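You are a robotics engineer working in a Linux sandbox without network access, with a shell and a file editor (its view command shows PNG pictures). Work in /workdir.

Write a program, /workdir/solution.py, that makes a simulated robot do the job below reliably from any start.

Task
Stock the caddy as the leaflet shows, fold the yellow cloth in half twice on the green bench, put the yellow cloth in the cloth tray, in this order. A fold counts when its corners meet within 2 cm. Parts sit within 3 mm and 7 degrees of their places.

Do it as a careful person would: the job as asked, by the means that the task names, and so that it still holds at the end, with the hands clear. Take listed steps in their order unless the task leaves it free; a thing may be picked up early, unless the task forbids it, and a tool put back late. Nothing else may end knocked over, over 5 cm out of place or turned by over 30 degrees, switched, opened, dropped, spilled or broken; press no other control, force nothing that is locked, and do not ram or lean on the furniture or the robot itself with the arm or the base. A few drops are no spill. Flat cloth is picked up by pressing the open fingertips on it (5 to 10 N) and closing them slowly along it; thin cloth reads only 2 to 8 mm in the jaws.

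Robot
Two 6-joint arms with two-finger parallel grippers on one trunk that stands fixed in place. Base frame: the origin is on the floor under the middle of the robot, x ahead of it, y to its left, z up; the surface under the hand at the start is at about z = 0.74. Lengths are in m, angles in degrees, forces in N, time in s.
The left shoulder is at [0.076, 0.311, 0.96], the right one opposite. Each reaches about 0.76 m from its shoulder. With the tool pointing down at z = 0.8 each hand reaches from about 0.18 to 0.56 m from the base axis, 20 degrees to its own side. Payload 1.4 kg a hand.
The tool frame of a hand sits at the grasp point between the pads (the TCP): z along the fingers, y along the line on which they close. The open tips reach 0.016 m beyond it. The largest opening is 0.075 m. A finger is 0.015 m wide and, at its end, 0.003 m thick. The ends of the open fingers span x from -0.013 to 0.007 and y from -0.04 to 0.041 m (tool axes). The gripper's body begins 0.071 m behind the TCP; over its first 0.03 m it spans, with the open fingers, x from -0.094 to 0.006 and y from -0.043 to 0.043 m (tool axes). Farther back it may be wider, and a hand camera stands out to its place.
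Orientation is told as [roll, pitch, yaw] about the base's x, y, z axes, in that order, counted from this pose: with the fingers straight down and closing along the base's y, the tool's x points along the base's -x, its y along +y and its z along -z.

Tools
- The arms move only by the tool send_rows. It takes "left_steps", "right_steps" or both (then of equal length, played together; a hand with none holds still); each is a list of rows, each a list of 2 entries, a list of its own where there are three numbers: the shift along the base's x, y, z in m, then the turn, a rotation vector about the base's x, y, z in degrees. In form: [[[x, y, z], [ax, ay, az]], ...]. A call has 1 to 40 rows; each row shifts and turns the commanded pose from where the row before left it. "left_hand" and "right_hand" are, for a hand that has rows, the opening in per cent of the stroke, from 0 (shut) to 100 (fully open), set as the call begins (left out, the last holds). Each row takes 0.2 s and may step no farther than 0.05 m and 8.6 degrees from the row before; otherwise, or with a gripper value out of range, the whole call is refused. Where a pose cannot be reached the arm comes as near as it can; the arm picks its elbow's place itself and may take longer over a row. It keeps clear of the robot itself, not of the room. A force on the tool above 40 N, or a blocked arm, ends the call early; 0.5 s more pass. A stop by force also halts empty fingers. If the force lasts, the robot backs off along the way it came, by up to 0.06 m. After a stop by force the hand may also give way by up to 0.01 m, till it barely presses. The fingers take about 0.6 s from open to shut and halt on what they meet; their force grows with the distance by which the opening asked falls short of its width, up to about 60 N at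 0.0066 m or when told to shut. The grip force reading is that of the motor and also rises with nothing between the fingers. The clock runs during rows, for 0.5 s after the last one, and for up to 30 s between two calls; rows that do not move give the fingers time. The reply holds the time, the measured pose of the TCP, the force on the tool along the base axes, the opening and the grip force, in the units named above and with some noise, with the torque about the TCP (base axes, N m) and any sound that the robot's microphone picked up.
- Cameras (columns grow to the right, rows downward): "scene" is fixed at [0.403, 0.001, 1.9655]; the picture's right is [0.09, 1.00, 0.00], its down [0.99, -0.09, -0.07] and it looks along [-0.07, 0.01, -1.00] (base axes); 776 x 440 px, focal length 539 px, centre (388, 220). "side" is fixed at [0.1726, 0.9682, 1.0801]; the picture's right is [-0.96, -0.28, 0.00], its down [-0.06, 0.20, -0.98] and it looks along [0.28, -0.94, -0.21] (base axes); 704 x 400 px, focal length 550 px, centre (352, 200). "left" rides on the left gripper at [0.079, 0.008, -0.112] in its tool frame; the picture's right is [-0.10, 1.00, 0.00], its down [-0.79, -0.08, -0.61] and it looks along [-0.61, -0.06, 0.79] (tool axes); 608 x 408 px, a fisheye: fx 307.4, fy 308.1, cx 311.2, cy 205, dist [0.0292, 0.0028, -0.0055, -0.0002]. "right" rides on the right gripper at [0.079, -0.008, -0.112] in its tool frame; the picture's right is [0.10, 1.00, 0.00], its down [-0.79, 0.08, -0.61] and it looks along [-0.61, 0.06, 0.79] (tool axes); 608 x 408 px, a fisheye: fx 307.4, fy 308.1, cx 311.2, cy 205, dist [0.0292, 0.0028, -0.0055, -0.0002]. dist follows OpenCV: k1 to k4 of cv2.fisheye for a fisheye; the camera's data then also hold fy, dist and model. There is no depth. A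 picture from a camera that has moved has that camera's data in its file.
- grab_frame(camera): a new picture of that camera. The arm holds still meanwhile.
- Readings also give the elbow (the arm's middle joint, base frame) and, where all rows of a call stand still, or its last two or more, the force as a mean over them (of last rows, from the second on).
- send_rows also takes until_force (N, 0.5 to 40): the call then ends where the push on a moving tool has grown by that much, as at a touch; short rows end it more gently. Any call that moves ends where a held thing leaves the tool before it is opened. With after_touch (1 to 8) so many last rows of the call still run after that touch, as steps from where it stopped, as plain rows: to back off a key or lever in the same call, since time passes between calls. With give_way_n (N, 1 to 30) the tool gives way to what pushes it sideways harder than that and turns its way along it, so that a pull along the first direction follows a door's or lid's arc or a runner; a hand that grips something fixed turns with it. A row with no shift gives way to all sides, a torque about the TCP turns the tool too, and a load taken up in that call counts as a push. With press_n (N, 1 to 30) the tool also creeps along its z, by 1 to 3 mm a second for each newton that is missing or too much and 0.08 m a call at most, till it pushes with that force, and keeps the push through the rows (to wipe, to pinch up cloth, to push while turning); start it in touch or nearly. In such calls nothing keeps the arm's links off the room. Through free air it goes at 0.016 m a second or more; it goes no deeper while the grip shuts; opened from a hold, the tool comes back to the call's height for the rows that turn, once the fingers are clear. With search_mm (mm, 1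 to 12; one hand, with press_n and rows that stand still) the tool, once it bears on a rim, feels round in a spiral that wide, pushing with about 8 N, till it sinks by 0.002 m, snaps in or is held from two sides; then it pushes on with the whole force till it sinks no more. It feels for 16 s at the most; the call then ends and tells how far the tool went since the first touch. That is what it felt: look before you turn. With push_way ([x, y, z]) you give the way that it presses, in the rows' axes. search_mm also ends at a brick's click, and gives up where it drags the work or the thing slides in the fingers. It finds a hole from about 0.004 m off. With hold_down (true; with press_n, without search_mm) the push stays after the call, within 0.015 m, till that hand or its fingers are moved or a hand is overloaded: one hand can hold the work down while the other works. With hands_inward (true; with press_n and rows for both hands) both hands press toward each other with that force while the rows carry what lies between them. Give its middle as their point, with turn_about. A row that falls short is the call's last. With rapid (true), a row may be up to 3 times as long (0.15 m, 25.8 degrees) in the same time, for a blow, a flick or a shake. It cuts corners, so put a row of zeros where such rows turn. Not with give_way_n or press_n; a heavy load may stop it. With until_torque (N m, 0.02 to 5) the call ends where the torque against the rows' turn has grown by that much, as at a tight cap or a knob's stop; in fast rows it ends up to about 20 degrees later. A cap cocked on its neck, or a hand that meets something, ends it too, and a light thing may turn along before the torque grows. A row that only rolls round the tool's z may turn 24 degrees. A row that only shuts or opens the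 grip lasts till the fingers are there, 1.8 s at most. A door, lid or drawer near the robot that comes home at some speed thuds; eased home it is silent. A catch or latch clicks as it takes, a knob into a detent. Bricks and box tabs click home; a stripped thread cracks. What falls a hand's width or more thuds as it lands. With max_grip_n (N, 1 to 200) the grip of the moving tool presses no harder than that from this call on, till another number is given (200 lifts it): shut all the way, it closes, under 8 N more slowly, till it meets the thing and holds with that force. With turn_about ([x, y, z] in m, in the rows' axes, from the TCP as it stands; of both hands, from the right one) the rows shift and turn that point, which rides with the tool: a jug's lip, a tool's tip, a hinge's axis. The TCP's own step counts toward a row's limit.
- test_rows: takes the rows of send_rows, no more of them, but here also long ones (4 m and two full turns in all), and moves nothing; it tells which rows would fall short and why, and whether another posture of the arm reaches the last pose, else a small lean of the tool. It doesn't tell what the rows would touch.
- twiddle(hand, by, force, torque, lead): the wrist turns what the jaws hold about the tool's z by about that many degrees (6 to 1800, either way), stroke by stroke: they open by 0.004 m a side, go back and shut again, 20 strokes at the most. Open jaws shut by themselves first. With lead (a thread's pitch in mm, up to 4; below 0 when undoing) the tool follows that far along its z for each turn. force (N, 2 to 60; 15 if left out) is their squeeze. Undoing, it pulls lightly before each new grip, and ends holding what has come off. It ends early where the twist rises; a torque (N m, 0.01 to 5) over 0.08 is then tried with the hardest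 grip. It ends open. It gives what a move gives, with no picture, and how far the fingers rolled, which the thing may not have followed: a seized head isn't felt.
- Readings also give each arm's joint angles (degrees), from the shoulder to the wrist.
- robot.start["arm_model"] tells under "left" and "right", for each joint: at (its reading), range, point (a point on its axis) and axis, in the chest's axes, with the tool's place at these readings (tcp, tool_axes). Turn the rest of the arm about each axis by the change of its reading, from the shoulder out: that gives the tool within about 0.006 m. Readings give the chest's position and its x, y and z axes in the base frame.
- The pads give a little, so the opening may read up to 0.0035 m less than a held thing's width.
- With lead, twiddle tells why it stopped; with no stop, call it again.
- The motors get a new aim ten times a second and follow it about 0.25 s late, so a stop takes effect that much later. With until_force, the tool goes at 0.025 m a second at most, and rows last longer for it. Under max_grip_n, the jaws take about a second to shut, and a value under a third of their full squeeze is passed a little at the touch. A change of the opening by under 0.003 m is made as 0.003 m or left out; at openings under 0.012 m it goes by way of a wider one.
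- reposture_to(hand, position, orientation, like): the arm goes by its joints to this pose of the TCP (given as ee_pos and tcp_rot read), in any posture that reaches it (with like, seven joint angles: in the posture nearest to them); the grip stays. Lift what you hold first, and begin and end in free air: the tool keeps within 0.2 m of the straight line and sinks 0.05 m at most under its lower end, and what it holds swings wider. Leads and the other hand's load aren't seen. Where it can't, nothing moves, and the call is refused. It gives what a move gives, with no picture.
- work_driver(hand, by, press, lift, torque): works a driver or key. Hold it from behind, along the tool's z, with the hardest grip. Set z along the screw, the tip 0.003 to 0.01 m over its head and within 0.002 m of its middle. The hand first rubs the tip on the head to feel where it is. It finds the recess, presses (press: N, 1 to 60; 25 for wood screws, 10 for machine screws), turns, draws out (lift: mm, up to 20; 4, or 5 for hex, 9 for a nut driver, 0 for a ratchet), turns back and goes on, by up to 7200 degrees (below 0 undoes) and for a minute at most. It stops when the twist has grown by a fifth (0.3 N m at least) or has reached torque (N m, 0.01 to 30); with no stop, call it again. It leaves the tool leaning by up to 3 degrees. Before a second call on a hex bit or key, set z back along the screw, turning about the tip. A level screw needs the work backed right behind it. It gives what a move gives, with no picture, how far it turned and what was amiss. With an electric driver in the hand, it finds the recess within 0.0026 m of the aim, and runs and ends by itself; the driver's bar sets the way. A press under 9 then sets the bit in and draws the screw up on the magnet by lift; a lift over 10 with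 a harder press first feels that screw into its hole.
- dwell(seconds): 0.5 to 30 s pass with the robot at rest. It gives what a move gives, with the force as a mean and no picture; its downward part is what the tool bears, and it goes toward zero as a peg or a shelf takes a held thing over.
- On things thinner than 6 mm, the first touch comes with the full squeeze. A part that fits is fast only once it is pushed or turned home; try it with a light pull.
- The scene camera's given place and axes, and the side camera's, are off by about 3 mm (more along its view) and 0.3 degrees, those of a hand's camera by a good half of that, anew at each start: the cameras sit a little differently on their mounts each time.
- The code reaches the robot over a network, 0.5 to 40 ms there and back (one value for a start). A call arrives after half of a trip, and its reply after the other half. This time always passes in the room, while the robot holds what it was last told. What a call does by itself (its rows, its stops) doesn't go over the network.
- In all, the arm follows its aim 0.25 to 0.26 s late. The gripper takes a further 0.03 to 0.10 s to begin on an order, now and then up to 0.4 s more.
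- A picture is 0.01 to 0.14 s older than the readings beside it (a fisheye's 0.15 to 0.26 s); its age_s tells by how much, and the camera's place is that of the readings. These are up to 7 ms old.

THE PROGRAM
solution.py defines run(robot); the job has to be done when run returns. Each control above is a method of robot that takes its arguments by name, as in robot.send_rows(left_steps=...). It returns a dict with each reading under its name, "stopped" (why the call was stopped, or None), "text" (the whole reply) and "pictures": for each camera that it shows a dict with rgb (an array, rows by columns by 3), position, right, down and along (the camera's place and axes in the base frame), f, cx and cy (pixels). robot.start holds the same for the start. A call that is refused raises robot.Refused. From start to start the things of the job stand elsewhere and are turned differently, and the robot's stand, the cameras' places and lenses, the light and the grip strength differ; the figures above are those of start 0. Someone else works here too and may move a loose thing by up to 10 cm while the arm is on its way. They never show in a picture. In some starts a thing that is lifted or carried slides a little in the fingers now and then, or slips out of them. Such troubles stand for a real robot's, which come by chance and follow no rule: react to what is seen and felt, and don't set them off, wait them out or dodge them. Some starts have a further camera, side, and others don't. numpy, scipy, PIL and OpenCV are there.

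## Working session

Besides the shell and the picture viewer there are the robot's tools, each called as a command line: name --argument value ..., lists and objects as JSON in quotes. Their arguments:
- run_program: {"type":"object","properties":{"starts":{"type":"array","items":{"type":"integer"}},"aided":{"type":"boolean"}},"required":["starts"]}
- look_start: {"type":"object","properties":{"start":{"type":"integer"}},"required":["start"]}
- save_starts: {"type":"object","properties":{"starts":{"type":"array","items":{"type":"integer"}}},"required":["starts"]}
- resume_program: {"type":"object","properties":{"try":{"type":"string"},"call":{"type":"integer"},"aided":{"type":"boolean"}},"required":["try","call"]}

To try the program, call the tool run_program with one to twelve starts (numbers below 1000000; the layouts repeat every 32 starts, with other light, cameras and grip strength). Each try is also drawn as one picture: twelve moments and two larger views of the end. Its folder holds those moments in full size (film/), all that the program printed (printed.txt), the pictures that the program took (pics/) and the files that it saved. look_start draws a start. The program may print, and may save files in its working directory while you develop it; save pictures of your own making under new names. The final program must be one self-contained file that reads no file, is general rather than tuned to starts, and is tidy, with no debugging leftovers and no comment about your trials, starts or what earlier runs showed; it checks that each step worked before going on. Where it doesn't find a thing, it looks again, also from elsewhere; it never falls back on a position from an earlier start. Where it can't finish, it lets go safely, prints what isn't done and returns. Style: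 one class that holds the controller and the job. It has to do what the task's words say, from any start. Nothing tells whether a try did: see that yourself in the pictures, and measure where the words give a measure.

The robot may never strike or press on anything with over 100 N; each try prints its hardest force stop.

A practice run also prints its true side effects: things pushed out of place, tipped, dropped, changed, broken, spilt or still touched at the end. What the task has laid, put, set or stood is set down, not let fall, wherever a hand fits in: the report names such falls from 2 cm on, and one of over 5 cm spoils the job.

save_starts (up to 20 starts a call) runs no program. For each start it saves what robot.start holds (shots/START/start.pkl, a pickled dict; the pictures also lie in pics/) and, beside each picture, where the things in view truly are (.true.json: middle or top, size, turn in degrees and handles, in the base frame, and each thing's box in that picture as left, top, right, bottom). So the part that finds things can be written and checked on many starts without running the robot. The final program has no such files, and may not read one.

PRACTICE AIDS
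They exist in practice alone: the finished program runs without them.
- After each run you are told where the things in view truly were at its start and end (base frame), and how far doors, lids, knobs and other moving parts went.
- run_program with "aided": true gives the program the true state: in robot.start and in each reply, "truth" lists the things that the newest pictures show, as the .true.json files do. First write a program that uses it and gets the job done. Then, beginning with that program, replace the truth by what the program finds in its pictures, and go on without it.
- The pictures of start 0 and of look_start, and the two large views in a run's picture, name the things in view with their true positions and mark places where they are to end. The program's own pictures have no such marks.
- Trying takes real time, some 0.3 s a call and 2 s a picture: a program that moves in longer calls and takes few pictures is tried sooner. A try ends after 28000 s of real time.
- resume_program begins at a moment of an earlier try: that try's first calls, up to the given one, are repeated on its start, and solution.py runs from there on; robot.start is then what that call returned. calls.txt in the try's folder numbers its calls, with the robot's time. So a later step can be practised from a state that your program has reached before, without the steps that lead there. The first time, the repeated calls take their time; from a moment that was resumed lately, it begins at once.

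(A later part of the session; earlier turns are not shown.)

```bash
cd /workdir/src; cat e_cloth.py
```

```text
    # ---- seeing the cloth
    # Its corners are numbered anticlockwise, and edge k runs from corner k to the next. Edge 0 is the newest fold;
    # of the flat cloth, the edge on the right. The cloth's frame lies in its middle, with its x along edge 0.

    def corners(self, errors=None):
        return self.cloth + (self.errors if errors is None else errors)[self.slot["cloth"]].reshape(4, 3)

    def place_cloth(self, corners, doubt):
        """Starts afresh on corners that are about here."""
        slot, self.cloth = self.slot["cloth"], corners
        self.errors[slot] = self.doubt[slot] = self.doubt[:, slot] = 0
        self.doubt[slot, slot] = np.diag([doubt ** 2, doubt ** 2, 0] * 4)

    @staticmethod
    def edge_frame(corners, edge, corner):
        """A frame at one of an edge's corners, with its x pointing off the cloth."""
        return pose(corners[corner], rot_z(bearing(corners[(edge + 1) % 4] - corners[edge]) - np.pi / 2))

    def cloth_frame(self, corners):
        """The cloth's frame, whose y is the line of the next fold, and half of its spans."""
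        right, left = corners[:2].mean(0), corners[2:].mean(0)
        across = unit((left - right) * (1, 1, 0) if self.folds != 1 else np.cross(UP, corners[2] - corners[3]))
        half = np.array([norm(corners[2] - corners[3]), (left - right) @ across]) / 2
        return pose(np.r_[(left - half[1] * across)[:2], TABLE], rot_z(bearing(across) - np.pi / 2)), half

    def sight_cloth(self):
        """Learns from the cloth's outline near its corners in the newest picture. Gives the (corner, edge) pairs seen."""
        def offsets(errors, rays):
            eye = self.eye(camera, errors)
            rays = rays @ eye[:3, :3].T
            points = eye[:3, 3] + rays * (level - eye[2, 3]) / rays[..., 2:]
            return apply(inv(self.edge_frame(self.corners(errors), edge, corner)), points)

        camera, seen = self.view.camera, set()
        mask_out(self.view, [apply(frame, lattice(*np.c_[-kind.half, kind.half], (0, kind.height))) for kind, frame in self.bodies()])
        patch = cloth_patch(self.view)
        if patch is None:
            return seen
        rays, normals = apply(inv(self.view.pose), patch.rim[patch.free]), patch.normals[patch.free]
        for span, corner, way in itertools.product(((0.045, 0.09), (0.006, 0.045)), range(4), (1, -1)):
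            edge = (corner - (way < 0)) % 4
            frame, thickness = self.edge_frame(self.corners(), edge, corner), self.cloth[corner, 2] - TABLE
            beyond, _, above = apply(inv(frame), self.view.pose[:3, 3])
            level = TABLE + (thickness if beyond < 0 else 0.5 * MM)
            out, along, _ = offsets(self.errors, rays).T
            piece = np.flatnonzero((normals @ frame[:3, 0] > 0.85) & (way * along > span[0]) & (way * along < span[1]) & (abs(out) < 0.07))
            if len(piece) < 6:
                continue
            piece = piece[abs(out[piece] - np.sort(out[piece])[len(piece) // 2]) < 4 * MM]
            ray = rays[piece].mean(0)
            slope = self.sensitivity(lambda errors: pose(offsets(errors, ray)), camera, "cloth")[0]
            noise = 0.3 * thickness * (1 + abs(beyond) / above) + 0.02 * abs(along[piece].mean()) + 0.5 * norm(ray) / self.view.focal[0]
            spread, miss = slope @ self.doubt @ slope + noise ** 2, offsets(self.errors, ray)[0]
            if len(piece) >= 6 and miss ** 2 < 16 * spread:
                gain = self.doubt @ slope / spread
                self.errors -= gain * miss
                self.doubt -= np.outer(gain, gain) * spread
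                seen.add((corner, edge))
        self.say("SIGHT", camera, len(seen), *(self.corners()[:, :2] * 1000))
        return seen

    def survey_cloth(self):
        for _ in range(3):
            self.look_from_above()
            patch = cloth_patch(self.view)
            if patch is not None:
                options = [np.roll(corners_of(patch), k, 0) for k in range(4)]
                corners = min(options, key=lambda option: abs(wrap(bearing(option[1] - option[0]) - self.cloth_yaw)))
                self.place_cloth(corners + np.outer(CORNER_HEIGHTS[self.folds], MM * UP), 0.02)
                self.sight_cloth()
                return self.corners()
        raise RuntimeError("the cloth is nowhere to be seen")

    # ---- planning the cloth's moves

    def bench_cost(self):
        """A function that tells how badly the cloth would lie on a rectangle, given by its frame and half its spans."""
        floor, things = room_map(self.overview, "bench", "yellow"), cKDTree(self.obstacles()[:, :2])

        def cost(frame, half):
            points = apply(frame, lattice(*np.linspace(-half, half, 11).T, [0]))
            room = min(floor(points).min() + 0.015, things.query(points[:, :2])[0].min())
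            return (max(0.02 - room, 0) / 0.008) ** 2

        return cost

    @staticmethod
    def fingertips(place, heading, tilt):
        """The tool's pose with the tips of its leaning fingers at a place."""
        return pose(place, leaning(heading, tilt)) @ pose(-TIP)

    @staticmethod
    def course_strain(hand, tools, obstacles):
        strain = 0
        for tool in tools:
            strain += strain_of(hand, shifted(tool, 6 * MM * UP), 0.03, obstacles) / len(tools)
            if strain == np.inf:
                break
        return strain

    def fold_grasp(self, hand, tilt, half_width):
        """A tool's pose in the fold's frame: at one end of the fold, leaning in along it, and closing across it."""
        return self.fingertips((0, SIDE[hand] * (half_width - P["inset"][self.folds][hand == "right"]), 0), -SIDE[hand] * np.pi / 2, tilt)

    @staticmethod
    def laying(end, way):
        """The fold's poses from hanging to lying at end, with the cloth trailing toward way times its x."""
        return [end @ pose((way * P["trail"] * share, 0, P["low"] + (P["hang"] - P["low"]) * share)) for share in np.linspace(1, 0, 9)]

    def plan_fold(self, fold, half, cost, obstacles):
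        """The easiest way to pinch the cloth along the fold and lay it down near by."""
        ends, best = [], Bag(strain=np.inf)
        for way, back, aside in itertools.product(P["ways"][self.folds], np.arange(0, 0.16, 0.03), np.arange(-0.04, 0.05, 0.02)):
            end = fold @ pose((-way * back, aside, 0))
            lying = end @ pose((way * SHEET / 4, 0, 0))
            ends.append((cost(lying, np.array([SHEET / 4 + 0.01, half[1]])) + (norm(lying[:2, 3] - WORK_PLACE) / 0.08) ** 2, way, end))
        pinching = {hand: {tilt * DEG: k / 4 + self.course_strain(hand, [fold @ self.fold_grasp(hand, tilt * DEG, half[1])], obstacles)
                           for k, tilt in enumerate(P["tilts"][self.folds][hand == "right"])} for hand in HANDS}
        least = sum(min(strains.values()) for strains in pinching.values())
        for strain, way, end in sorted(ends, key=lambda option: option[0])[:16]:
            if strain + least >= best.strain:
                break
            tilts = {}
            for hand in HANDS:
                strains = {tilt: first + self.course_strain(hand, [frame @ self.fold_grasp(hand, tilt, half[1]) for frame in self.laying(end, way)[::-8]], obstacles)
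                           for tilt, first in pinching[hand].items() if first < np.inf}
                tilts[hand] = min(strains, key=strains.get)
                strain += strains[tilts[hand]]
            if strain < best.strain:
                best = Bag(strain=strain, tilts=tilts, end=end, way=way)
        best.strain += cost(fold, half)
        return best

    def plan_slide(self, start, half, cost, obstacles):
        """The best way to slide the cloth, under two pressing hands, to where it is easy to fold."""
        def between(end, share):
            return pose(start[:3, 3] + share * (end - start)[:3, 3], blend(start, end, share)[:3, :3])

        ends, best = [], Bag(strain=np.inf)
        for x, y, yaw in itertools.product(np.arange(-0.06, 0.07, 0.02), np.arange(-0.1, 0.11, 0.02), (-20, -10, 0, 10, 20)):
            end = pose((*(WORK_PLACE + (x, y)), TABLE), rot_z(yaw * DEG))
            effort = norm(difference(start, end) / (0.2, 0.2, 1, 1, 1, 1.5)) ** 2 + 0.2 * cost(between(end, 0.6), half)
            ends.append((effort + cost(end, half) + (np.hypot(x, y) / 0.08) ** 2 + (yaw / 20) ** 2, effort, end))
        spots = np.array(PRESS_SPOTS[self.folds])
        spots = spots * (-1 if self.folds and start[1, 0] > 0.3 else 1, 1, 1)
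        for _, strain, end in sorted(ends, key=lambda option: option[0])[:20]:
            strain, tools = strain + self.plan_fold(end, half, cost, obstacles).strain, {}
            if strain >= best.strain:
                continue
            for hand, spot in zip(HANDS, spots):
                places = [apply(between(end, share), spot * (1 + 0.03 * share)) for share in np.linspace(0, 1, 9)]
                options = [[self.fingertips(place, bearing(place - SHOULDER[hand]), tilt * DEG) for place in places] for tilt in (30, 38, 20, 10)]
                strains = [k / 2 + self.course_strain(hand, option[::4], obstacles) for k, option in enumerate(options)]
                strain, tools[hand] = strain + 0.2 * min(strains), options[np.argmin(strains)]
            if strain < best.strain:
                best = Bag(strain=strain, tools=tools, end=end)
        return best

    # ---- handling the cloth

    def rise(self, hands, height=0.06):
        self.move({hand: shifted(self.frame(hand), height * UP) for hand in hands}, pace=0.02)

    def carry(self, tools, **options):
        """Moves the hands together through lists of poses."""
        self.follow({hand: [inverse(hand, tool) for tool in tools[hand]] for hand in tools}, **options)

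    def close_in(self, goals):
        """Brings the hands down near to their goals, a function of the cloth's place, which they refine by looking."""
        def above(height):
            return {hand: shifted(tool, height * UP) for hand, tool in goals().items()}

        self.travel(above(0.1))
        for height in (0.05, 0.015):
            for hand in goals():
                self.look(hand)
                self.sight_cloth()
            self.move(above(height), pace=0.02)
        for hand in goals():
            self.look(hand)
            self.sight_cloth()

    def slide_cloth(self, slide):
        push = (-P["slide"] * UP, TIP)
        self.grip(dict.fromkeys(HANDS, 0.012))
        self.travel({hand: shifted(tools[0], 0.04 * UP) for hand, tools in slide.tools.items()})
        self.move({hand: tools[0] for hand, tools in slide.tools.items()}, pace=0.012, push=push)
        self.carry({hand: tools[1:] for hand, tools in slide.tools.items()}, pace=0.012, push=push, pushing=True)
        self.rise(HANDS)
        self.cloth_yaw = bearing(slide.end[:, 0])

    def pinch(self, goals):
        stage = self.folds
        self.grip(dict.fromkeys(goals(), P["w"][stage]))
        self.close_in(goals)
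        self.move(goals(), pace=0.006, push=(-P["f"][stage] * UP, TIP), settle=2)
        self.cl("touch", *goals())
        self.grip(dict.fromkeys(goals(), 0), force=P["g"][stage], rows=12 if P["g"][stage] < 8 else 6)
        soft = {hand: self.arms[hand].gap for hand in goals()}
        self.grip(dict.fromkeys(goals(), 0))
        self.say("PINCH", *["%s soft %.1f firm %.1f %s" % (hand, soft[hand] * 1000, self.arms[hand].gap * 1000, self.arms[hand].force) for hand in soft])
        self.cl("pinched", *soft)

    def make_room(self):
        """Slides the cloth to where both hands can fold it, and gives the plan for that."""
        for attempt in range(4):
            (frame, half), cost, obstacles = self.cloth_frame(self.survey_cloth()), self.bench_cost(), self.obstacles()
            self.cl("survey")
            plan = self.plan_fold(frame, half, cost, obstacles)
            self.say("HERE %.1f" % plan.strain, frame[:2, 3] * 1000, round(bearing(frame[:, 0]) / DEG), half * 2000)
            if plan.strain < 6 + 2 * attempt or attempt == 3:
                break
            slide = self.plan_slide(frame, half, cost, obstacles)
            if slide.strain >= plan.strain - 2:
                break
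            self.say("SLIDE %.1f" % slide.strain, slide.end[:2, 3] * 1000, round(bearing(slide.end[:, 0]) / DEG))
            self.slide_cloth(slide)
        if plan.strain == np.inf:
            raise RuntimeError("there is no room to fold the cloth")
        self.say("PLAN %.1f" % plan.strain, plan.way, plan.end[:2, 3] * 1000, [round(t / DEG) for t in plan.tilts.values()])
        return plan

    def fold(self):
        """Pinches the cloth at both ends of its midline, lifts it till both halves hang, and lays it down sideways."""
        def goals():
            frame, half = self.cloth_frame(self.corners())
            return {hand: frame @ pose((plan.way * P["bias"][self.folds], 0, 0)) @ self.fold_grasp(hand, tilt, half[1]) for hand, tilt in plan.tilts.items()}

        def take(frames, stretch, **options):
            self.carry({hand: [frame @ self.fold_grasp(hand, tilt, width + stretch) for frame in frames] for hand, tilt in plan.tilts.items()}, **options)

        plan, stretch = self.make_room(), P["stretch"][self.folds]
        self.pinch(goals)
        fold, half = self.cloth_frame(self.corners())
        width, path = half[1] if self.folds else SHEET / 2, self.laying(plan.end, plan.way)
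        top = shifted(fold, P["hang"] * UP)
        take([shifted(fold, 0.015 * UP)], stretch, pace=0.008)
        take([blend(fold, top, share) for share in np.linspace(0.25, 1, 6)], stretch, pace=0.025)
        take([blend(top, path[0], share) for share in np.linspace(0.125, 1, 8)], stretch, pace=0.025, settle=3)
        self.cl("lifted", *HANDS)
        take(path, stretch, pace=0.015)
        take(path[-1:], 0, pace=0.01)
        self.cl("laid", *HANDS)
        self.grip(dict.fromkeys(HANDS, P["rel"]), rows=3)
        self.rise(HANDS, 0.08)
        self.folds, self.cloth_yaw, self.closed_end = self.folds + 1, bearing(plan.end[:, 0]) - plan.way * np.pi / 2, plan.way

    def stow_cloth(self):
        """Draws the folded cloth by its last fold over the tray's rim."""
        def hold(frame, half):
            return frame @ pose((self.closed_end * max(half[0] - P["at"], 0), P["deep"] - half[1], 0))

        def goals():
            return {"right": hold(*self.cloth_frame(self.corners())) @ pose(rotation=rot_x(P["lean"] * DEG)) @ best.grasp}

        (start, half), obstacles, best = self.cloth_frame(self.survey_cloth()), self.obstacles(), Bag(strain=np.inf)
        self.cl("FOLD2")
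        ahead, high = unit(hold(np.eye(4), half)[:3, 3]), P["high"]
        for quarter, heading, tilt in itertools.product(range(4), (0, np.pi), (0, 10, 20, 30, 40)):
            end = hold(self.frame("tray") @ pose(4 * MM * UP, rot_z(quarter * np.pi / 2)), half)
            grasp = self.fingertips((0, 0, 0), heading, tilt * DEG)
            lift = [hold(start, half) @ pose(along * ahead + height * UP) for along, height in ((0, 0.02), (-0.4 * high, high))]
            down = [end @ pose(along * ahead + height * UP) for along, height in
                    ((-0.17, high), (-0.8 * high, high), (-0.4 * high + 0.006, high / 2 + 0.005), (0.012, 0.01))]
            leg = down[0][:3, 3] - lift[-1][:3, 3]
            strain = (tilt / 25) ** 2 + 2 * norm(difference(start, end)[3:]) ** 2 + (norm(leg) - leg @ end[:3, :3] @ ahead) / 0.05
            if strain < best.strain:
                strain += self.course_strain("right", [frame @ grasp for frame in (hold(start, half), lift[-1], down[0], down[-1])], obstacles)
            if strain < best.strain:
                best = Bag(strain=strain, grasp=grasp, lift=lift, down=down, info=(quarter, round(heading), tilt, round(difference(start, end)[5] / DEG)))
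        if best.strain == np.inf:
            raise RuntimeError("there is no way to the tray")
        self.say("PLAN3 %.1f" % best.strain, best.info)
        self.pinch(goals)
        lift, down = ([frame @ best.grasp for frame in frames] for frames in (best.lift, best.down))
        self.carry({"right": lift}, pace=0.015)
        self.cl("lifted", "right")
        self.carry({"right": [blend(start, end, k / 6) for start, end in zip(lift[-1:] + down, down[:2]) for k in range(1, 7)]}, pace=0.02, settle=3)
        self.cl("over", "right")
        self.carry({"right": down[2:]}, pace=0.015)
        self.cl("laid", "right")
        self.grip({"right": 0.03}, rows=3)
        self.rise(["right"], 0.05)
```

```bash
cd /workdir/src; cat d_caddy.py
```

```text
    # ---- finding the things

    def look_from_above(self):
        """Parks the arms and brings all that the scene camera shows up to date."""
        self.park(*HANDS)
        seen = self.look("scene")
        for name in KINDS:
            if name in self.things and name not in seen and self.things[name].parent is None:
                self.find(name, within=0.14) or self.find(name)
            elif name not in self.things:
                self.find(name)
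            if name == "tray" and self.leaflet is None:
                self.leaflet = find_leaflet(self.view, self.bodies())
                mask_out(self.view, [] if self.leaflet is None else [self.leaflet])
        self.overview = self.view

    def search_for(self, name):
        """Finds a thing that is not where it was: from above, then with a hand from several sides."""
        hand = "right" if name == "tray" else "left"
        last = self.frame(name)[:3, 3] if name in self.things else None
        if name in ITEMS:
            self.things.pop(name, None)
        if not self.children(hand):
            self.look_from_above()
            if name in self.view.seen or name in ITEMS and self.find(name, lying=True):
                return
        places = [] if last is None else [(last, 0.0), (last, 0.35), (last, -0.35)]
        places += [(SHOULDER[hand] + reach * heading_vector(angle * DEG), 0.0)
                   for reach in (0.3, 0.5) for angle in (30, 0, -20 if hand == "right" else -30)]
        for place, side in places:
            if name in self.peer(hand, place, side) or self.find(name) or name in ITEMS and self.find(name, lying=True):
                return
        raise RuntimeError(f"the {name} is nowhere to be seen")

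    def confirm(self, hand, name):
        """Looks with a hand. True if the thing is where it was thought, False if it had to be found anew."""
        lying = not self.upright(name)
        if name in self.look(hand):
            quality = self.view.seen[name].quality
            return name not in ITEMS or quality > 0.7 or not self.find(name, 0.015, lying, better_than=quality + 0.1)
        if not self.find(name, 0.14, lying):
            self.search_for(name)
        return False

    def upright(self, name):
        return self.frame(name)[2, 2] > 0.9

    # ---- choosing how to hold an item

    def socket(self, name):
        return self.frame("caddy") @ pose(np.r_[ITEMS[name].socket, FLOOR] * MM)

    @staticmethod
    def width(name, grasp):
        """An item's width between the fingers, which grasp it at this pose in its own frame."""
        kind = ITEMS[name]
        return 2 * (kind.half.max() if kind.round else abs(grasp[:2, 1]) @ kind.half)

    def best_placing(self, name, seat, grasp, obstacles):
        """The least strain with which a grasp sets an item on a seat, and the item's turn about its axis for that."""
        spins = [pose(rotation=rot_z(angle * DEG)) for angle in range(0, 360, 10 if ITEMS[name].round else 180)]
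        strains = [strain_of("left", seat @ spin @ grasp, self.width(name, grasp) + 8 * MM, obstacles) for spin in spins]
        return min(strains), spins[np.argmin(strains)]

    @staticmethod
    def grasps(name, upright):
        """Groups of grasps in an item's frame, which hold it alike but for its symmetry, each with its strain."""
        kind = ITEMS[name]
        for hold, (tilt, back) in itertools.product(kind.holds, UPRIGHT_GRASPS if upright else LYING_GRASPS):
            for headings in [np.arange(0, 360, 10)] if kind.round else [(0, 180), (90, 270)]:
                group = [pose((hold * UP - back * np.sign(tilt) * heading_vector(heading * DEG)) * MM,
                              leaning(heading * DEG, tilt * DEG)) for heading in headings]
                if hand_distance(apply(inv(group[0]), kind.points), STROKE).min() > 2 * MM:
                    yield group, (((tilt - 12) / 35) ** 2 if upright else (back / 8) ** 2) + abs(hold - kind.holds[0]) / 8

    def plan(self, name, start, seat):
        """The least strain with which an item goes from start to seat in one grasp, and that grasp."""
        obstacles = self.obstacles(name)
        best = Bag(strain=np.inf, grasp=None, seat=seat)
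        for group, strain in self.grasps(name, min(start[2, 2], seat[2, 2]) > 0.9):
            if strain < best.strain:
                strain += self.best_placing(name, seat, group[0], obstacles)[0]
            if strain < best.strain:
                opening = self.width(name, group[0]) + 16 * MM
                strains = [strain + strain_of("left", start @ grasp, opening, obstacles) for grasp in group]
                if min(strains) < best.strain:
                    best.strain, best.grasp = min(strains), group[np.argmin(strains)]
        return best

    def free_spots(self, name):
        """A few places on the bench, apart from each other, where the left hand has room to set an item down."""
        places = lattice(np.arange(0.2, 0.7, 0.02), np.arange(-0.2, 0.7, 0.02))
        room = np.minimum(room_map(self.overview, "bench")(places) + 0.025, 0.1)
        room = np.minimum(room, cKDTree(self.obstacles(name)[:, :2]).query(places)[0])
        reach = norm(places - SHOULDER["left"][:2], axis=1)
        merit = np.where((room > 0.055) & (places[:, 0] > 0.25) & (reach < 0.5), room - 0.3 * abs(reach - 0.36), -1)
        spots = []
        while len(spots) < 3 and merit.max() > -1:
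            spots.append(np.r_[places[merit.argmax()], 0])
            merit[norm(places - spots[-1][:2], axis=1) < 0.1] = -1
        return spots

    def stopovers(self, name, lying=False):
        """Poses on the bench, each with the strain that it takes to get the item from there into its socket."""
        options = []
        for spot in self.free_spots(name):
            standing = [shifted(frame, spot) for frame in resting(ITEMS[name], False)[::4]]
            standing = [(seat, self.plan(name, seat, self.socket(name)).strain) for seat in standing]
            if lying:
                seat, strain = min(standing, key=lambda option: option[1])
                laid = [shifted(frame, spot) for frame in resting(ITEMS[name], True)[::3]]
                standing = [(frame, strain + self.plan(name, frame, seat).strain) for frame in laid]
            options += [option for option in standing if option[1] < np.inf]
        return options

    def route(self, name):
        """The next move of an item: into its socket if that is easy, else to a stopover on the bench."""
        start = self.frame(name)
        direct = self.plan(name, start, self.socket(name))
        moves = [(direct.strain, Bag(grasp=direct.grasp, seat=None))] if self.upright(name) else []
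        for lying in (False,) if self.upright(name) else (False, True):
            if min((strain for strain, _ in moves), default=np.inf) > (8 if self.upright(name) else 30):
                for seat, onward in self.stopovers(name, lying):
                    move = self.plan(name, start, seat)
                    moves.append((move.strain + onward + 4, move))
        strain, move = min(moves, key=lambda option: option[0], default=(np.inf, None))
        if strain == np.inf:
            raise RuntimeError(f"there is no way to take hold of the {name}")
        return move

    # ---- stocking the caddy

    def held(self, name):
        """The left tool's pose in the frame of an item."""
        return inv(self.frame(name)) @ self.frame("left")

    def pick(self, name, grasp):
        """Takes an item off the bench. False if it has moved meanwhile, so that the grasp must be chosen anew."""
        def goal(height):
            return shifted(self.frame(name) @ grasp, height * UP)

        width, planned = self.width(name, grasp), goal(0)
        self.grip({"left": width + 16 * MM})
        self.travel({"left": goal(0.075)})
        for height in (0.04, 0.0):
            if not self.confirm("left", name) or norm(goal(0)[:3, 3] - planned[:3, 3]) > 0.012:
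                return False
            self.move({"left": goal(height)}, pace=0.015)
        for _ in range(3):
            if name not in self.look("left"):
                raise RuntimeError(f"the {name} is not between the fingers")
            if norm(goal(0)[:3, 3] - self.frame("left")[:3, 3]) < 3.5 * MM:
                break
            self.move({"left": goal(0)})
        self.grip({"left": 0}, force=ITEMS[name].squeeze, rows=5)
        if not 0.7 * width - 2 * MM < self.arms["left"].gap < width + 5 * MM:
            raise RuntimeError(f"the fingers did not close on the {name}")
        self.attach(name, "left")
        closing = self.held(name)[:3, 1]
        self.things[name].local[1, 3] -= apply(inv(self.held(name)), self.held(name)[2, 3] * UP)[1]
        self.loosen(name, np.diag(np.square([0.5 * MM] * 3 + [1.5 * DEG] * 2 + [2 * DEG * (not ITEMS[name].round)]))
                    + np.outer(*[np.r_[closing * 2 * MM, 0, 0, 0]] * 2))
        self.look("left")
        self.move({"left": shifted(self.frame("left"), 0.03 * UP)}, pace=0.015)
        self.check_hold(name)
        return True

    def check_hold(self, name):
        """Looks with the left hand, makes sure that it still holds the item, and gives the names of the things seen."""
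        for _ in range(2):
            seen = self.look("left")
            if name in seen and self.arms["left"].gap > ITEMS[name].half.min():
                return seen
        raise RuntimeError(f"the {name} has slipped")

    def let_go(self, name, parent, seat):
        """Opens the fingers from an item that rests on a seat, and draws them up."""
        self.grip({"left": self.width(name, self.held(name)) + 8 * MM}, rows=3)
        self.enter(name, parent, seat, resting_doubt(seat, (0.7 if parent else 3) * MM, 1 * DEG))
        self.move({"left": shifted(self.frame("left"), 0.06 * UP)}, pace=0.015)
        if name not in self.look("left") and name not in self.look("left"):
            raise RuntimeError(f"the {name} did not stay where it was put")

    def set_down(self, name, seat=None):
        """Sets the held item on the bench, by default where it is easiest to carry on from."""
        options = [(seat, 0)] if seat is not None else self.stopovers(name) or self.stopovers(name, lying=True)
        placings = [(*self.best_placing(name, seat, self.held(name), self.obstacles()), seat, onward)
                    for seat, onward in options]
        strain, spin, seat, _ = min(placings, key=lambda placing: placing[0] + placing[3], default=[np.inf] * 4)
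        if strain == np.inf:
            raise RuntimeError(f"there is no room to set the {name} down")
        self.travel({"left": shifted(seat @ spin, 0.03 * UP) @ self.held(name)})
        for height in (0.008, -0.002):
            self.check_hold(name)
            self.move({"left": shifted(seat @ spin, height * UP) @ self.held(name)}, pace=0.008)
        self.check_hold(name)
        self.let_go(name, None, shifted(seat @ spin, (self.frame(name) - seat)[:3, 3] * (1, 1, 0)))

    def insert(self, name):
        """Puts the held item into its socket, or on the bench if the socket cannot be reached with this hold."""
        def lower(height, pace):
            self.move({"left": shifted(self.socket(name) @ spin, height * UP) @ self.held(name)}, pace=pace)
            if "caddy" not in self.check_hold(name) and "caddy" not in self.check_hold(name):
                raise RuntimeError("the caddy has been moved")
            return apply(inv(self.socket(name)), self.frame(name)[:3, 3])

        depth = (RIM - FLOOR) * MM
        strain, spin = self.best_placing(name, self.socket(name), self.held(name), self.obstacles())
        if strain == np.inf:
            return self.set_down(name)
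        self.travel({"left": shifted(self.socket(name) @ spin, (depth + 0.03) * UP) @ self.held(name)})
        if not self.confirm("left", "caddy"):
            return
        for _ in range(8):
            if norm(lower(depth + 0.005, 0.012)[:2]) < 4 * MM and lower(depth - 0.009, 0.006)[2] < depth - 0.005:
                break
            lower(depth + 0.015, 0.012)
        else:
            raise RuntimeError(f"the {name} does not enter its socket")
        if not any(lower(-push, 0.008)[2] < 2.5 * MM for push in (0.002, 0.005, 0.008)):
            raise RuntimeError(f"the {name} does not reach the bottom of its socket")
        self.let_go(name, "caddy", self.socket(name) @ spin)

    def stocked(self, name):
        return name in self.things and self.things[name].parent == "caddy"

    def regain(self, name):
        """After a setback: lifts the hand clear, and finds out whether it still holds the item or where that is."""
        holding = self.children("left") and self.arms["left"].gap > ITEMS[name].half.min()
        if not holding:
            self.grip({"left": min(self.arms["left"].gap + 12 * MM, STROKE)})
        self.move({"left": shifted(self.frame("left"), 0.035 * UP)}, pace=0.015)
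        if holding:
            return
        self.enter(name, "caddy", self.socket(name), resting_doubt(self.socket(name), 0.7 * MM, 1 * DEG))
        self.peer("left", self.socket(name)[:3, 3])
        if not convincing(self.view.seen.get(name), 0.5):
            self.search_for(name)

    def stock(self, name):
        """Brings an item into its socket from wherever it is."""
        upset = False
        for _ in range(8):
            try:
                if upset:
                    upset = False
                    self.regain(name)
                if name not in self.things:
                    self.search_for(name)
                if self.stocked(name):
                    return True
                if self.children("left"):
                    self.insert(name)
                    continue
                move = self.route(name)
                if self.pick(name, move.grasp) and move.seat is not None:
                    self.set_down(name, move.seat)
            except RuntimeError as trouble:
                print(f"{name}: {trouble}")
                upset = True
        return self.stocked(name) and not upset

    def stock_caddy(self):
        """Stocks the caddy in the leaflet's steps. Within a step the far sockets come first, which leaves most room."""
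        self.look_from_above()
        for name in KINDS:
            if name not in self.things:
                self.search_for(name)
        for side in (0.3, -0.3):
            self.peer("left", self.frame("caddy")[:3, 3], side)
        for step in LEAFLET_STEPS:
            for name in sorted(step, key=lambda name: -norm(self.socket(name)[:2, 3] - SHOULDER["left"][:2])):
                if not self.stock(name):
                    raise RuntimeError(f"the {name} is not in the caddy")
```

```bash
cd /workdir/dev; ls; cat dbg.py x4.py x2.py mk.py var.py t1.py sm.sh pv.py
```

```text
V0.pkl
V1.pkl
akin.py
an7.pkl
an7.py
an7b.py
armarm.py
armfit.py
armfit2.py
ba.py
col.py
cv.py
dbg.py
e1.py
e2.py
e3.py
e_cloth_21.txt
e_cloth_23.txt
e_cloth_flip.txt
e_cloth_mid.txt
e_cloth_old.txt
e_cloth_z.txt
expbase.py
geo.py
kin.py
lay.py
main.py
mk.py
mk21.py
models0.py
mont.py
ov.py
ovm.py
pv.py
queue.txt
r1.py
show.py
sm.sh
snap23.py
snaps
sol23.py
t1.py
t1_flip.txt
t_cl.py
t_cplan.py
t_det.py
t_far.py
t_map.py
t_plan.py
tones.pkl
tones.py
tones2.py
tones3.py
v_.py
var.py
vis0.py
x1.py
x2.py
x3.py
x4.py
x5.py
yawchk.py


import pickle,time,traceback
np.set_printoptions(precision=1,suppress=True,linewidth=220)
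TN={'caddy':'caddy','tray':'cloth tray','tissue pack':'blue tissue pack','dropper bottle':'dropper bottle','air blower':'red air blower','finger cot jar':'finger cot jar','swab tube':'swab tube','inspection torch':'purple inspection torch'}
LOG=[]
_print=print
def note(*a): LOG.append(' '.join(map(str,a)))
def print(*a,**k): note('PRINT',*a);_print(*[str(x)[:150] for x in a])
class Tap:
    def __init__(s,robot): s.r=robot;s.start=robot.start;s.Refused=robot.Refused;s.log=[('start',{},robot.start)];s.truth={};s.time=0;s.n=0
    def __getattr__(s,k):
        def f(**kw):
            r=getattr(s.r,k)(**kw);s.log.append((k,kw,r));s.time=r.get('time',s.time);s.n+=1
            for t in r.get('truth') or []:
                if t['name']!='cloth tray' or 'top' in t: s.truth[t['name']]=t
            if k!='test_rows':
                ex=[l for l in r['text'].split('\n') if k!='grab_frame' and (not l.startswith(('left_','right_','chest','time','left joints','right joints')))]
                if ex or r['stopped']: note('    TEXT',k,r['stopped'],ex)
            return r
        return f
class Dbg(Job):
    def say(s,*a): note('[%d %.0f]'%(s.robot.n,s.robot.time),*a)
    def measure(s,camera,name,extra=None):
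        f=Job.measure(s,camera,name,extra)
        if f is not None: s.notes.append('%s%s %.2f/%.2f/%.1f'%(name[:3],'' if name in s.view.seen else '!',f.edges,f.quality,f.surprise))
        return f
    notes=[]
    def look(s,camera):
        s.notes=[];t=time.time();r=Job.look(s,camera);s.say('look',camera,'%.1fs'%(time.time()-t),'; '.join(s.notes))
        s.robot.log.append(('state',dict(camera=camera,eye=s.eye(camera),frames={n:s.frame(n) for n in [*HANDS,*s.things]},seen=r,leaflet=s.leaflet,gap={h:s.arms[h].gap for h in HANDS},parents={n:t.parent for n,t in s.things.items()}),None));return r
    def find(s,name,*a,**k):
        s.notes=[];r=Job.find(s,name,*a,**k);s.say('find',name,a,k,r,s.frame(name)[:3,3]*1000 if r else '',s.notes);return r
    def follow(s,paths,**kw):
        Job.follow(s,paths,**kw)
        if VERBOSE: s.say('  move',*['%s %s err %s'%(h,s.frame(h)[:3,3]*1000,(s.frame(h)[:3,3]-forward(h,p[-1])[:3,3])*1000) for h,p in paths.items()])
    def terr(s,n):
        t=s.robot.truth.get(TN[n])
        if t is None: return None
        return (apply(s.frame(n),KINDS[n].height/2*UP)-t.get('centre',t.get('top')))*1000
VERBOSE=False
def run(robot):
    tap=Tap(robot);j=Dbg(tap)
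    try: experiment(j)
    except Exception as e: note(traceback.format_exc());_print('EXC',repr(e)[:200])
    finally: pickle.dump(tap.log,open('log.pkl','wb'));open('log.txt','w').write('\n'.join(LOG)+'\n')
def cl(j,tag,*cams):
    if cams:
        for c in (*(cams if tag in('pinched','lifted') and j.folds else cams[:1]),*(['scene'] if tag in('over',) else [])): j.robot.grab_frame(camera=c)
    t=j.robot.truth.get('yellow cloth');c=np.array(t['own_corners'])*1000
    ex=[]
    if tag in('touch','pinched'):
        for h in cams:
            tip=apply(j.frame(h),TIP)*1000;y=j.frame(h)[:3,1]
            ex+=[h[0],tip.round().astype(int).tolist(),'roll %.1f'%(y[2]/DEG),'d',((c-tip)@y).round().astype(int).tolist()]
    j.say('CLOTH',tag,c.round().astype(int).tolist(),*ex,'top',t.get('top_z'))
    r=lambda v:v.round().astype(int).tolist()
    if tag=='survey' and j.folds==1: print('F1',r(c[0]-c[3]),r(c[1]-c[2]))
    if tag in('FOLD2','TRAY'): print(tag,[r(x-c.mean(0)) for x in c],round(max(norm(a-b) for a in c for b in c)))
    return c
Dbg.cl=cl
VAR={}
def experiment(j):
    for h in HANDS: j.take_aim(h)
    j.look_from_above()
    c=cl(j,'start');V=VAR[min(VAR,key=lambda k:norm(j.scene_pose[:3,3]-k))];P.update(V);note('VAR',V)
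    for side in (.3,-.4): j.peer('left',j.frame('caddy')[:3,3],side)
    j.survey_cloth()
    for side in (.25,-.25): j.peer('right',j.corners().mean(0),side);j.sight_cloth()
    j.fold();j.fold();j.stow_cloth()
    j.look_from_above();cl(j,'TRAY')
def wrapm(name):
    f=getattr(Job,name)
    def g(s,*a,**k):
        t=time.time()
        try: r=f(s,*a,**k)
        except RuntimeError as e: s.say('<<',name,a[:1],'FAILED',e);raise
        if name=='route': s.say('== route',a[0],'tilt %.0f'%(np.arccos(-r.grasp[2,2])/DEG),None if r.seat is None else r.seat[:3,3]*1000,'%.1fs'%(time.time()-t))
        else: s.say('<<',name,a[:1],r,'gap %.1f'%(1000*s.arms['left'].gap))
        return r
    setattr(Dbg,name,g)
for n in ('route','pick','insert','set_down','regain','search_for','let_go'): wrapm(n)
_ch=Dbg.check_hold
def ch(s,n):
    r=_ch(s,n);e=apply(inv(s.socket(n)),s.frame(n)[:3,3])*1000
    if norm(e)<60: s.say('     at',n,e,'tip %.1f'%(np.arccos(min(1,s.frame(n)[2,2]))/DEG),'F',s.arms['left'].force)
    return r
Dbg.check_hold=ch
def experiment(j):
    for h in HANDS: j.take_aim(h)
    j.stock_caddy()
    j.look_from_above()
    print('STOCKED',sum(n in j.view.seen and j.stocked(n) for n in ITEMS))
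A=dict(w=(.045,.045,.045),f=(7,7,10),g=(7.5,7.5,25))
B=dict(w=(.045,.06,.045),f=(10,12,10),g=(7.5,25,25))
C=dict(w=(.04,.05,.045),f=(14,16,10),g=(25,25,25))
D=dict(w=(.05,.072,.045),f=(10,14,10),g=(25,7.5,25))
m=dict(at=.074);h=dict(high=.11)
V={7:{**A,**m},39:{**B,**m},29:C,61:{**D,**m},3:{**A,**h},35:B,26:{**C,**m},58:{**D,**h},10:{**B,**m,**h},42:{**C,**m},19:{**A,**m},51:D}
print(V)
import sys,geo,numpy as np
V=eval(sys.argv[1]);out={}
for i,v in V.items(): out[tuple(float(x) for x in geo.load(i)['pictures']['scene']['position'])]=v
open('v_.py','w').write('VAR='+repr(out)+'\n')
from main import *;import geo,time,sys,main,re
np.set_printoptions(precision=0,suppress=True,linewidth=200)
class R: pass
PTS=np.concatenate([lattice(*np.linspace(*b,4).T)*MM for b in HAND_BOXES]+[HAND_CORNERS])
def gap(a,b): return min(hand_distance(apply(inv(x)@y,PTS),.02).min() for x,y in((a,b),(b,a))),norm(apply(a,-WRIST_TO_TCP)-apply(b,-WRIST_TO_TCP))
def rect(f,a,b): return apply(f,[(-a,-b,0),(a,-b,0),(a,b,0),(-a,b,0)])
class J(Job):
    def say(s,*a):
        if a[0][:4]!='HERE': s.out+=' '+' '.join(map(str,a))
    def cl(s,*a): pass
    def pinch(s,*a): raise StopIteration
    def survey_cloth(s,*a): s.place_cloth(s.C,0);return s.C
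    def slide_cloth(s,sl):
        s.C=apply(sl.end@inv(s.cloth_frame(s.C)[0]),s.C);s.say('gap',np.min([gap(a,b) for a,b in zip(*sl.tools.values())],0)*1000)
def one(i):
    r=R();r.start=geo.load(i);j=J(r);T=geo.truth(i);j.out=str(i);j.overview=None
    for n,t in(('caddy','caddy'),('tray','cloth tray')):
        o=T[t];m=o.get('centre',o.get('top'));j.enter(n,None,pose((m[0],m[1],TABLE),rot_z(o['yaw']*DEG)),np.eye(6)*1e-6)
    for n in ITEMS: j.enter(n,'caddy',j.socket(n),np.eye(6)*1e-6)
    v=view_of(r.start['pictures']['scene'],j.tone['scene']);j.leaflet=find_leaflet(v,j.bodies())
    b=T['green bench'];b=np.array(b.get('top',b.get('centre'))[:2])
    j.out+=' e%d'%(1000*b[0]-395)
    main.room_map=lambda *a:(lambda p:(np.array([.395,.605])-abs(p[...,:2]-b)).min(-1))
    j.C=np.array(T['yellow cloth']['own_corners'])[[1,2,3,0]];j.C[:,2]=TABLE
    try:
        for k in(0,1):
            p=j.make_room();j.folds+=1;j.closed_end=p.way
            j.C=rect(p.end@pose((p.way*.07,0,0),rot_z(-p.way*np.pi/2)),(.148,.072)[k],.072)
        try: j.stow_cloth()
        except StopIteration as e: pass
    except RuntimeError as e: j.say(str(e))
    return j.out
if len(sys.argv)>2: P.update(eval(sys.argv[2]))
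for i in eval(sys.argv[1]):
    t=time.time();print(re.sub(r'(\.\d)\d+|np.float64|\.(?=[ \]])',r'\1',one(i)).replace('  ',' ').replace('SLIDE','S').replace('PLAN','P'),'%.0fs'%(time.time()-t))
#!/bin/bash
r=$1; pat=$2; shift; shift
for s in "$@"; do echo == $s; grep -E "$pat" /workdir/runs/0${r}_start$s/log.txt | sed 's/CLOTH //; s/, /,/g; s/  */ /g; s/^\[\([0-9]*\) [0-9]*\]/\1/' | cut -c1-${W:-230}; done
from ov import *
o=eval('dict(%s)'%(sys.argv[2] if len(sys.argv)>2 else ''));ims=[];W=o.get('w',324)
for run,ms in eval(sys.argv[1]):
    n=0;tr=None
    for k,kw,r in load(run):
        if k not in('state','start'): n+=1
        if k=='grab_frame' and (ms(n,kw['camera']) if callable(ms) else n in ms):
            p=r['pictures'][kw['camera']];im=p['rgb']
            if kw['camera'] in('scene','side'):
                c=[t for t in r.get('truth') or [] if t['name']=='yellow cloth'];c=np.array(c[0]['centre']) if c else np.array([.42,-.08,.74])
                u=geo.proj(p,c);s=o.get('s',.3)*p['f']/norm(c-p['position']);M=np.array([[W/2/s,0,W/2-u[0]*W/2/s],[0,W/2/s,W*.336-u[1]*W/2/s]])
                im=cv2.warpAffine(im,M,(W,int(W*.671)),flags=cv2.INTER_CUBIC)
            else:
                if 'crop' in o: x=o['crop'];im=im[x[1]:x[3],x[0]:x[2]]
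                im=cv2.resize(im,(W,int(W*.671)),interpolation=cv2.INTER_AREA)
            im=np.ascontiguousarray((255*(im/255.)**.8).astype(np.uint8));cv2.putText(im,'%s %d %s'%(run,n,kw['camera'][:2]),(3,14),0,.45,(255,255,255),1);ims.append(im)
geo.save(geo.grid(ims[:o.get('n',24)],1300//W),'a');print(len(ims))
```

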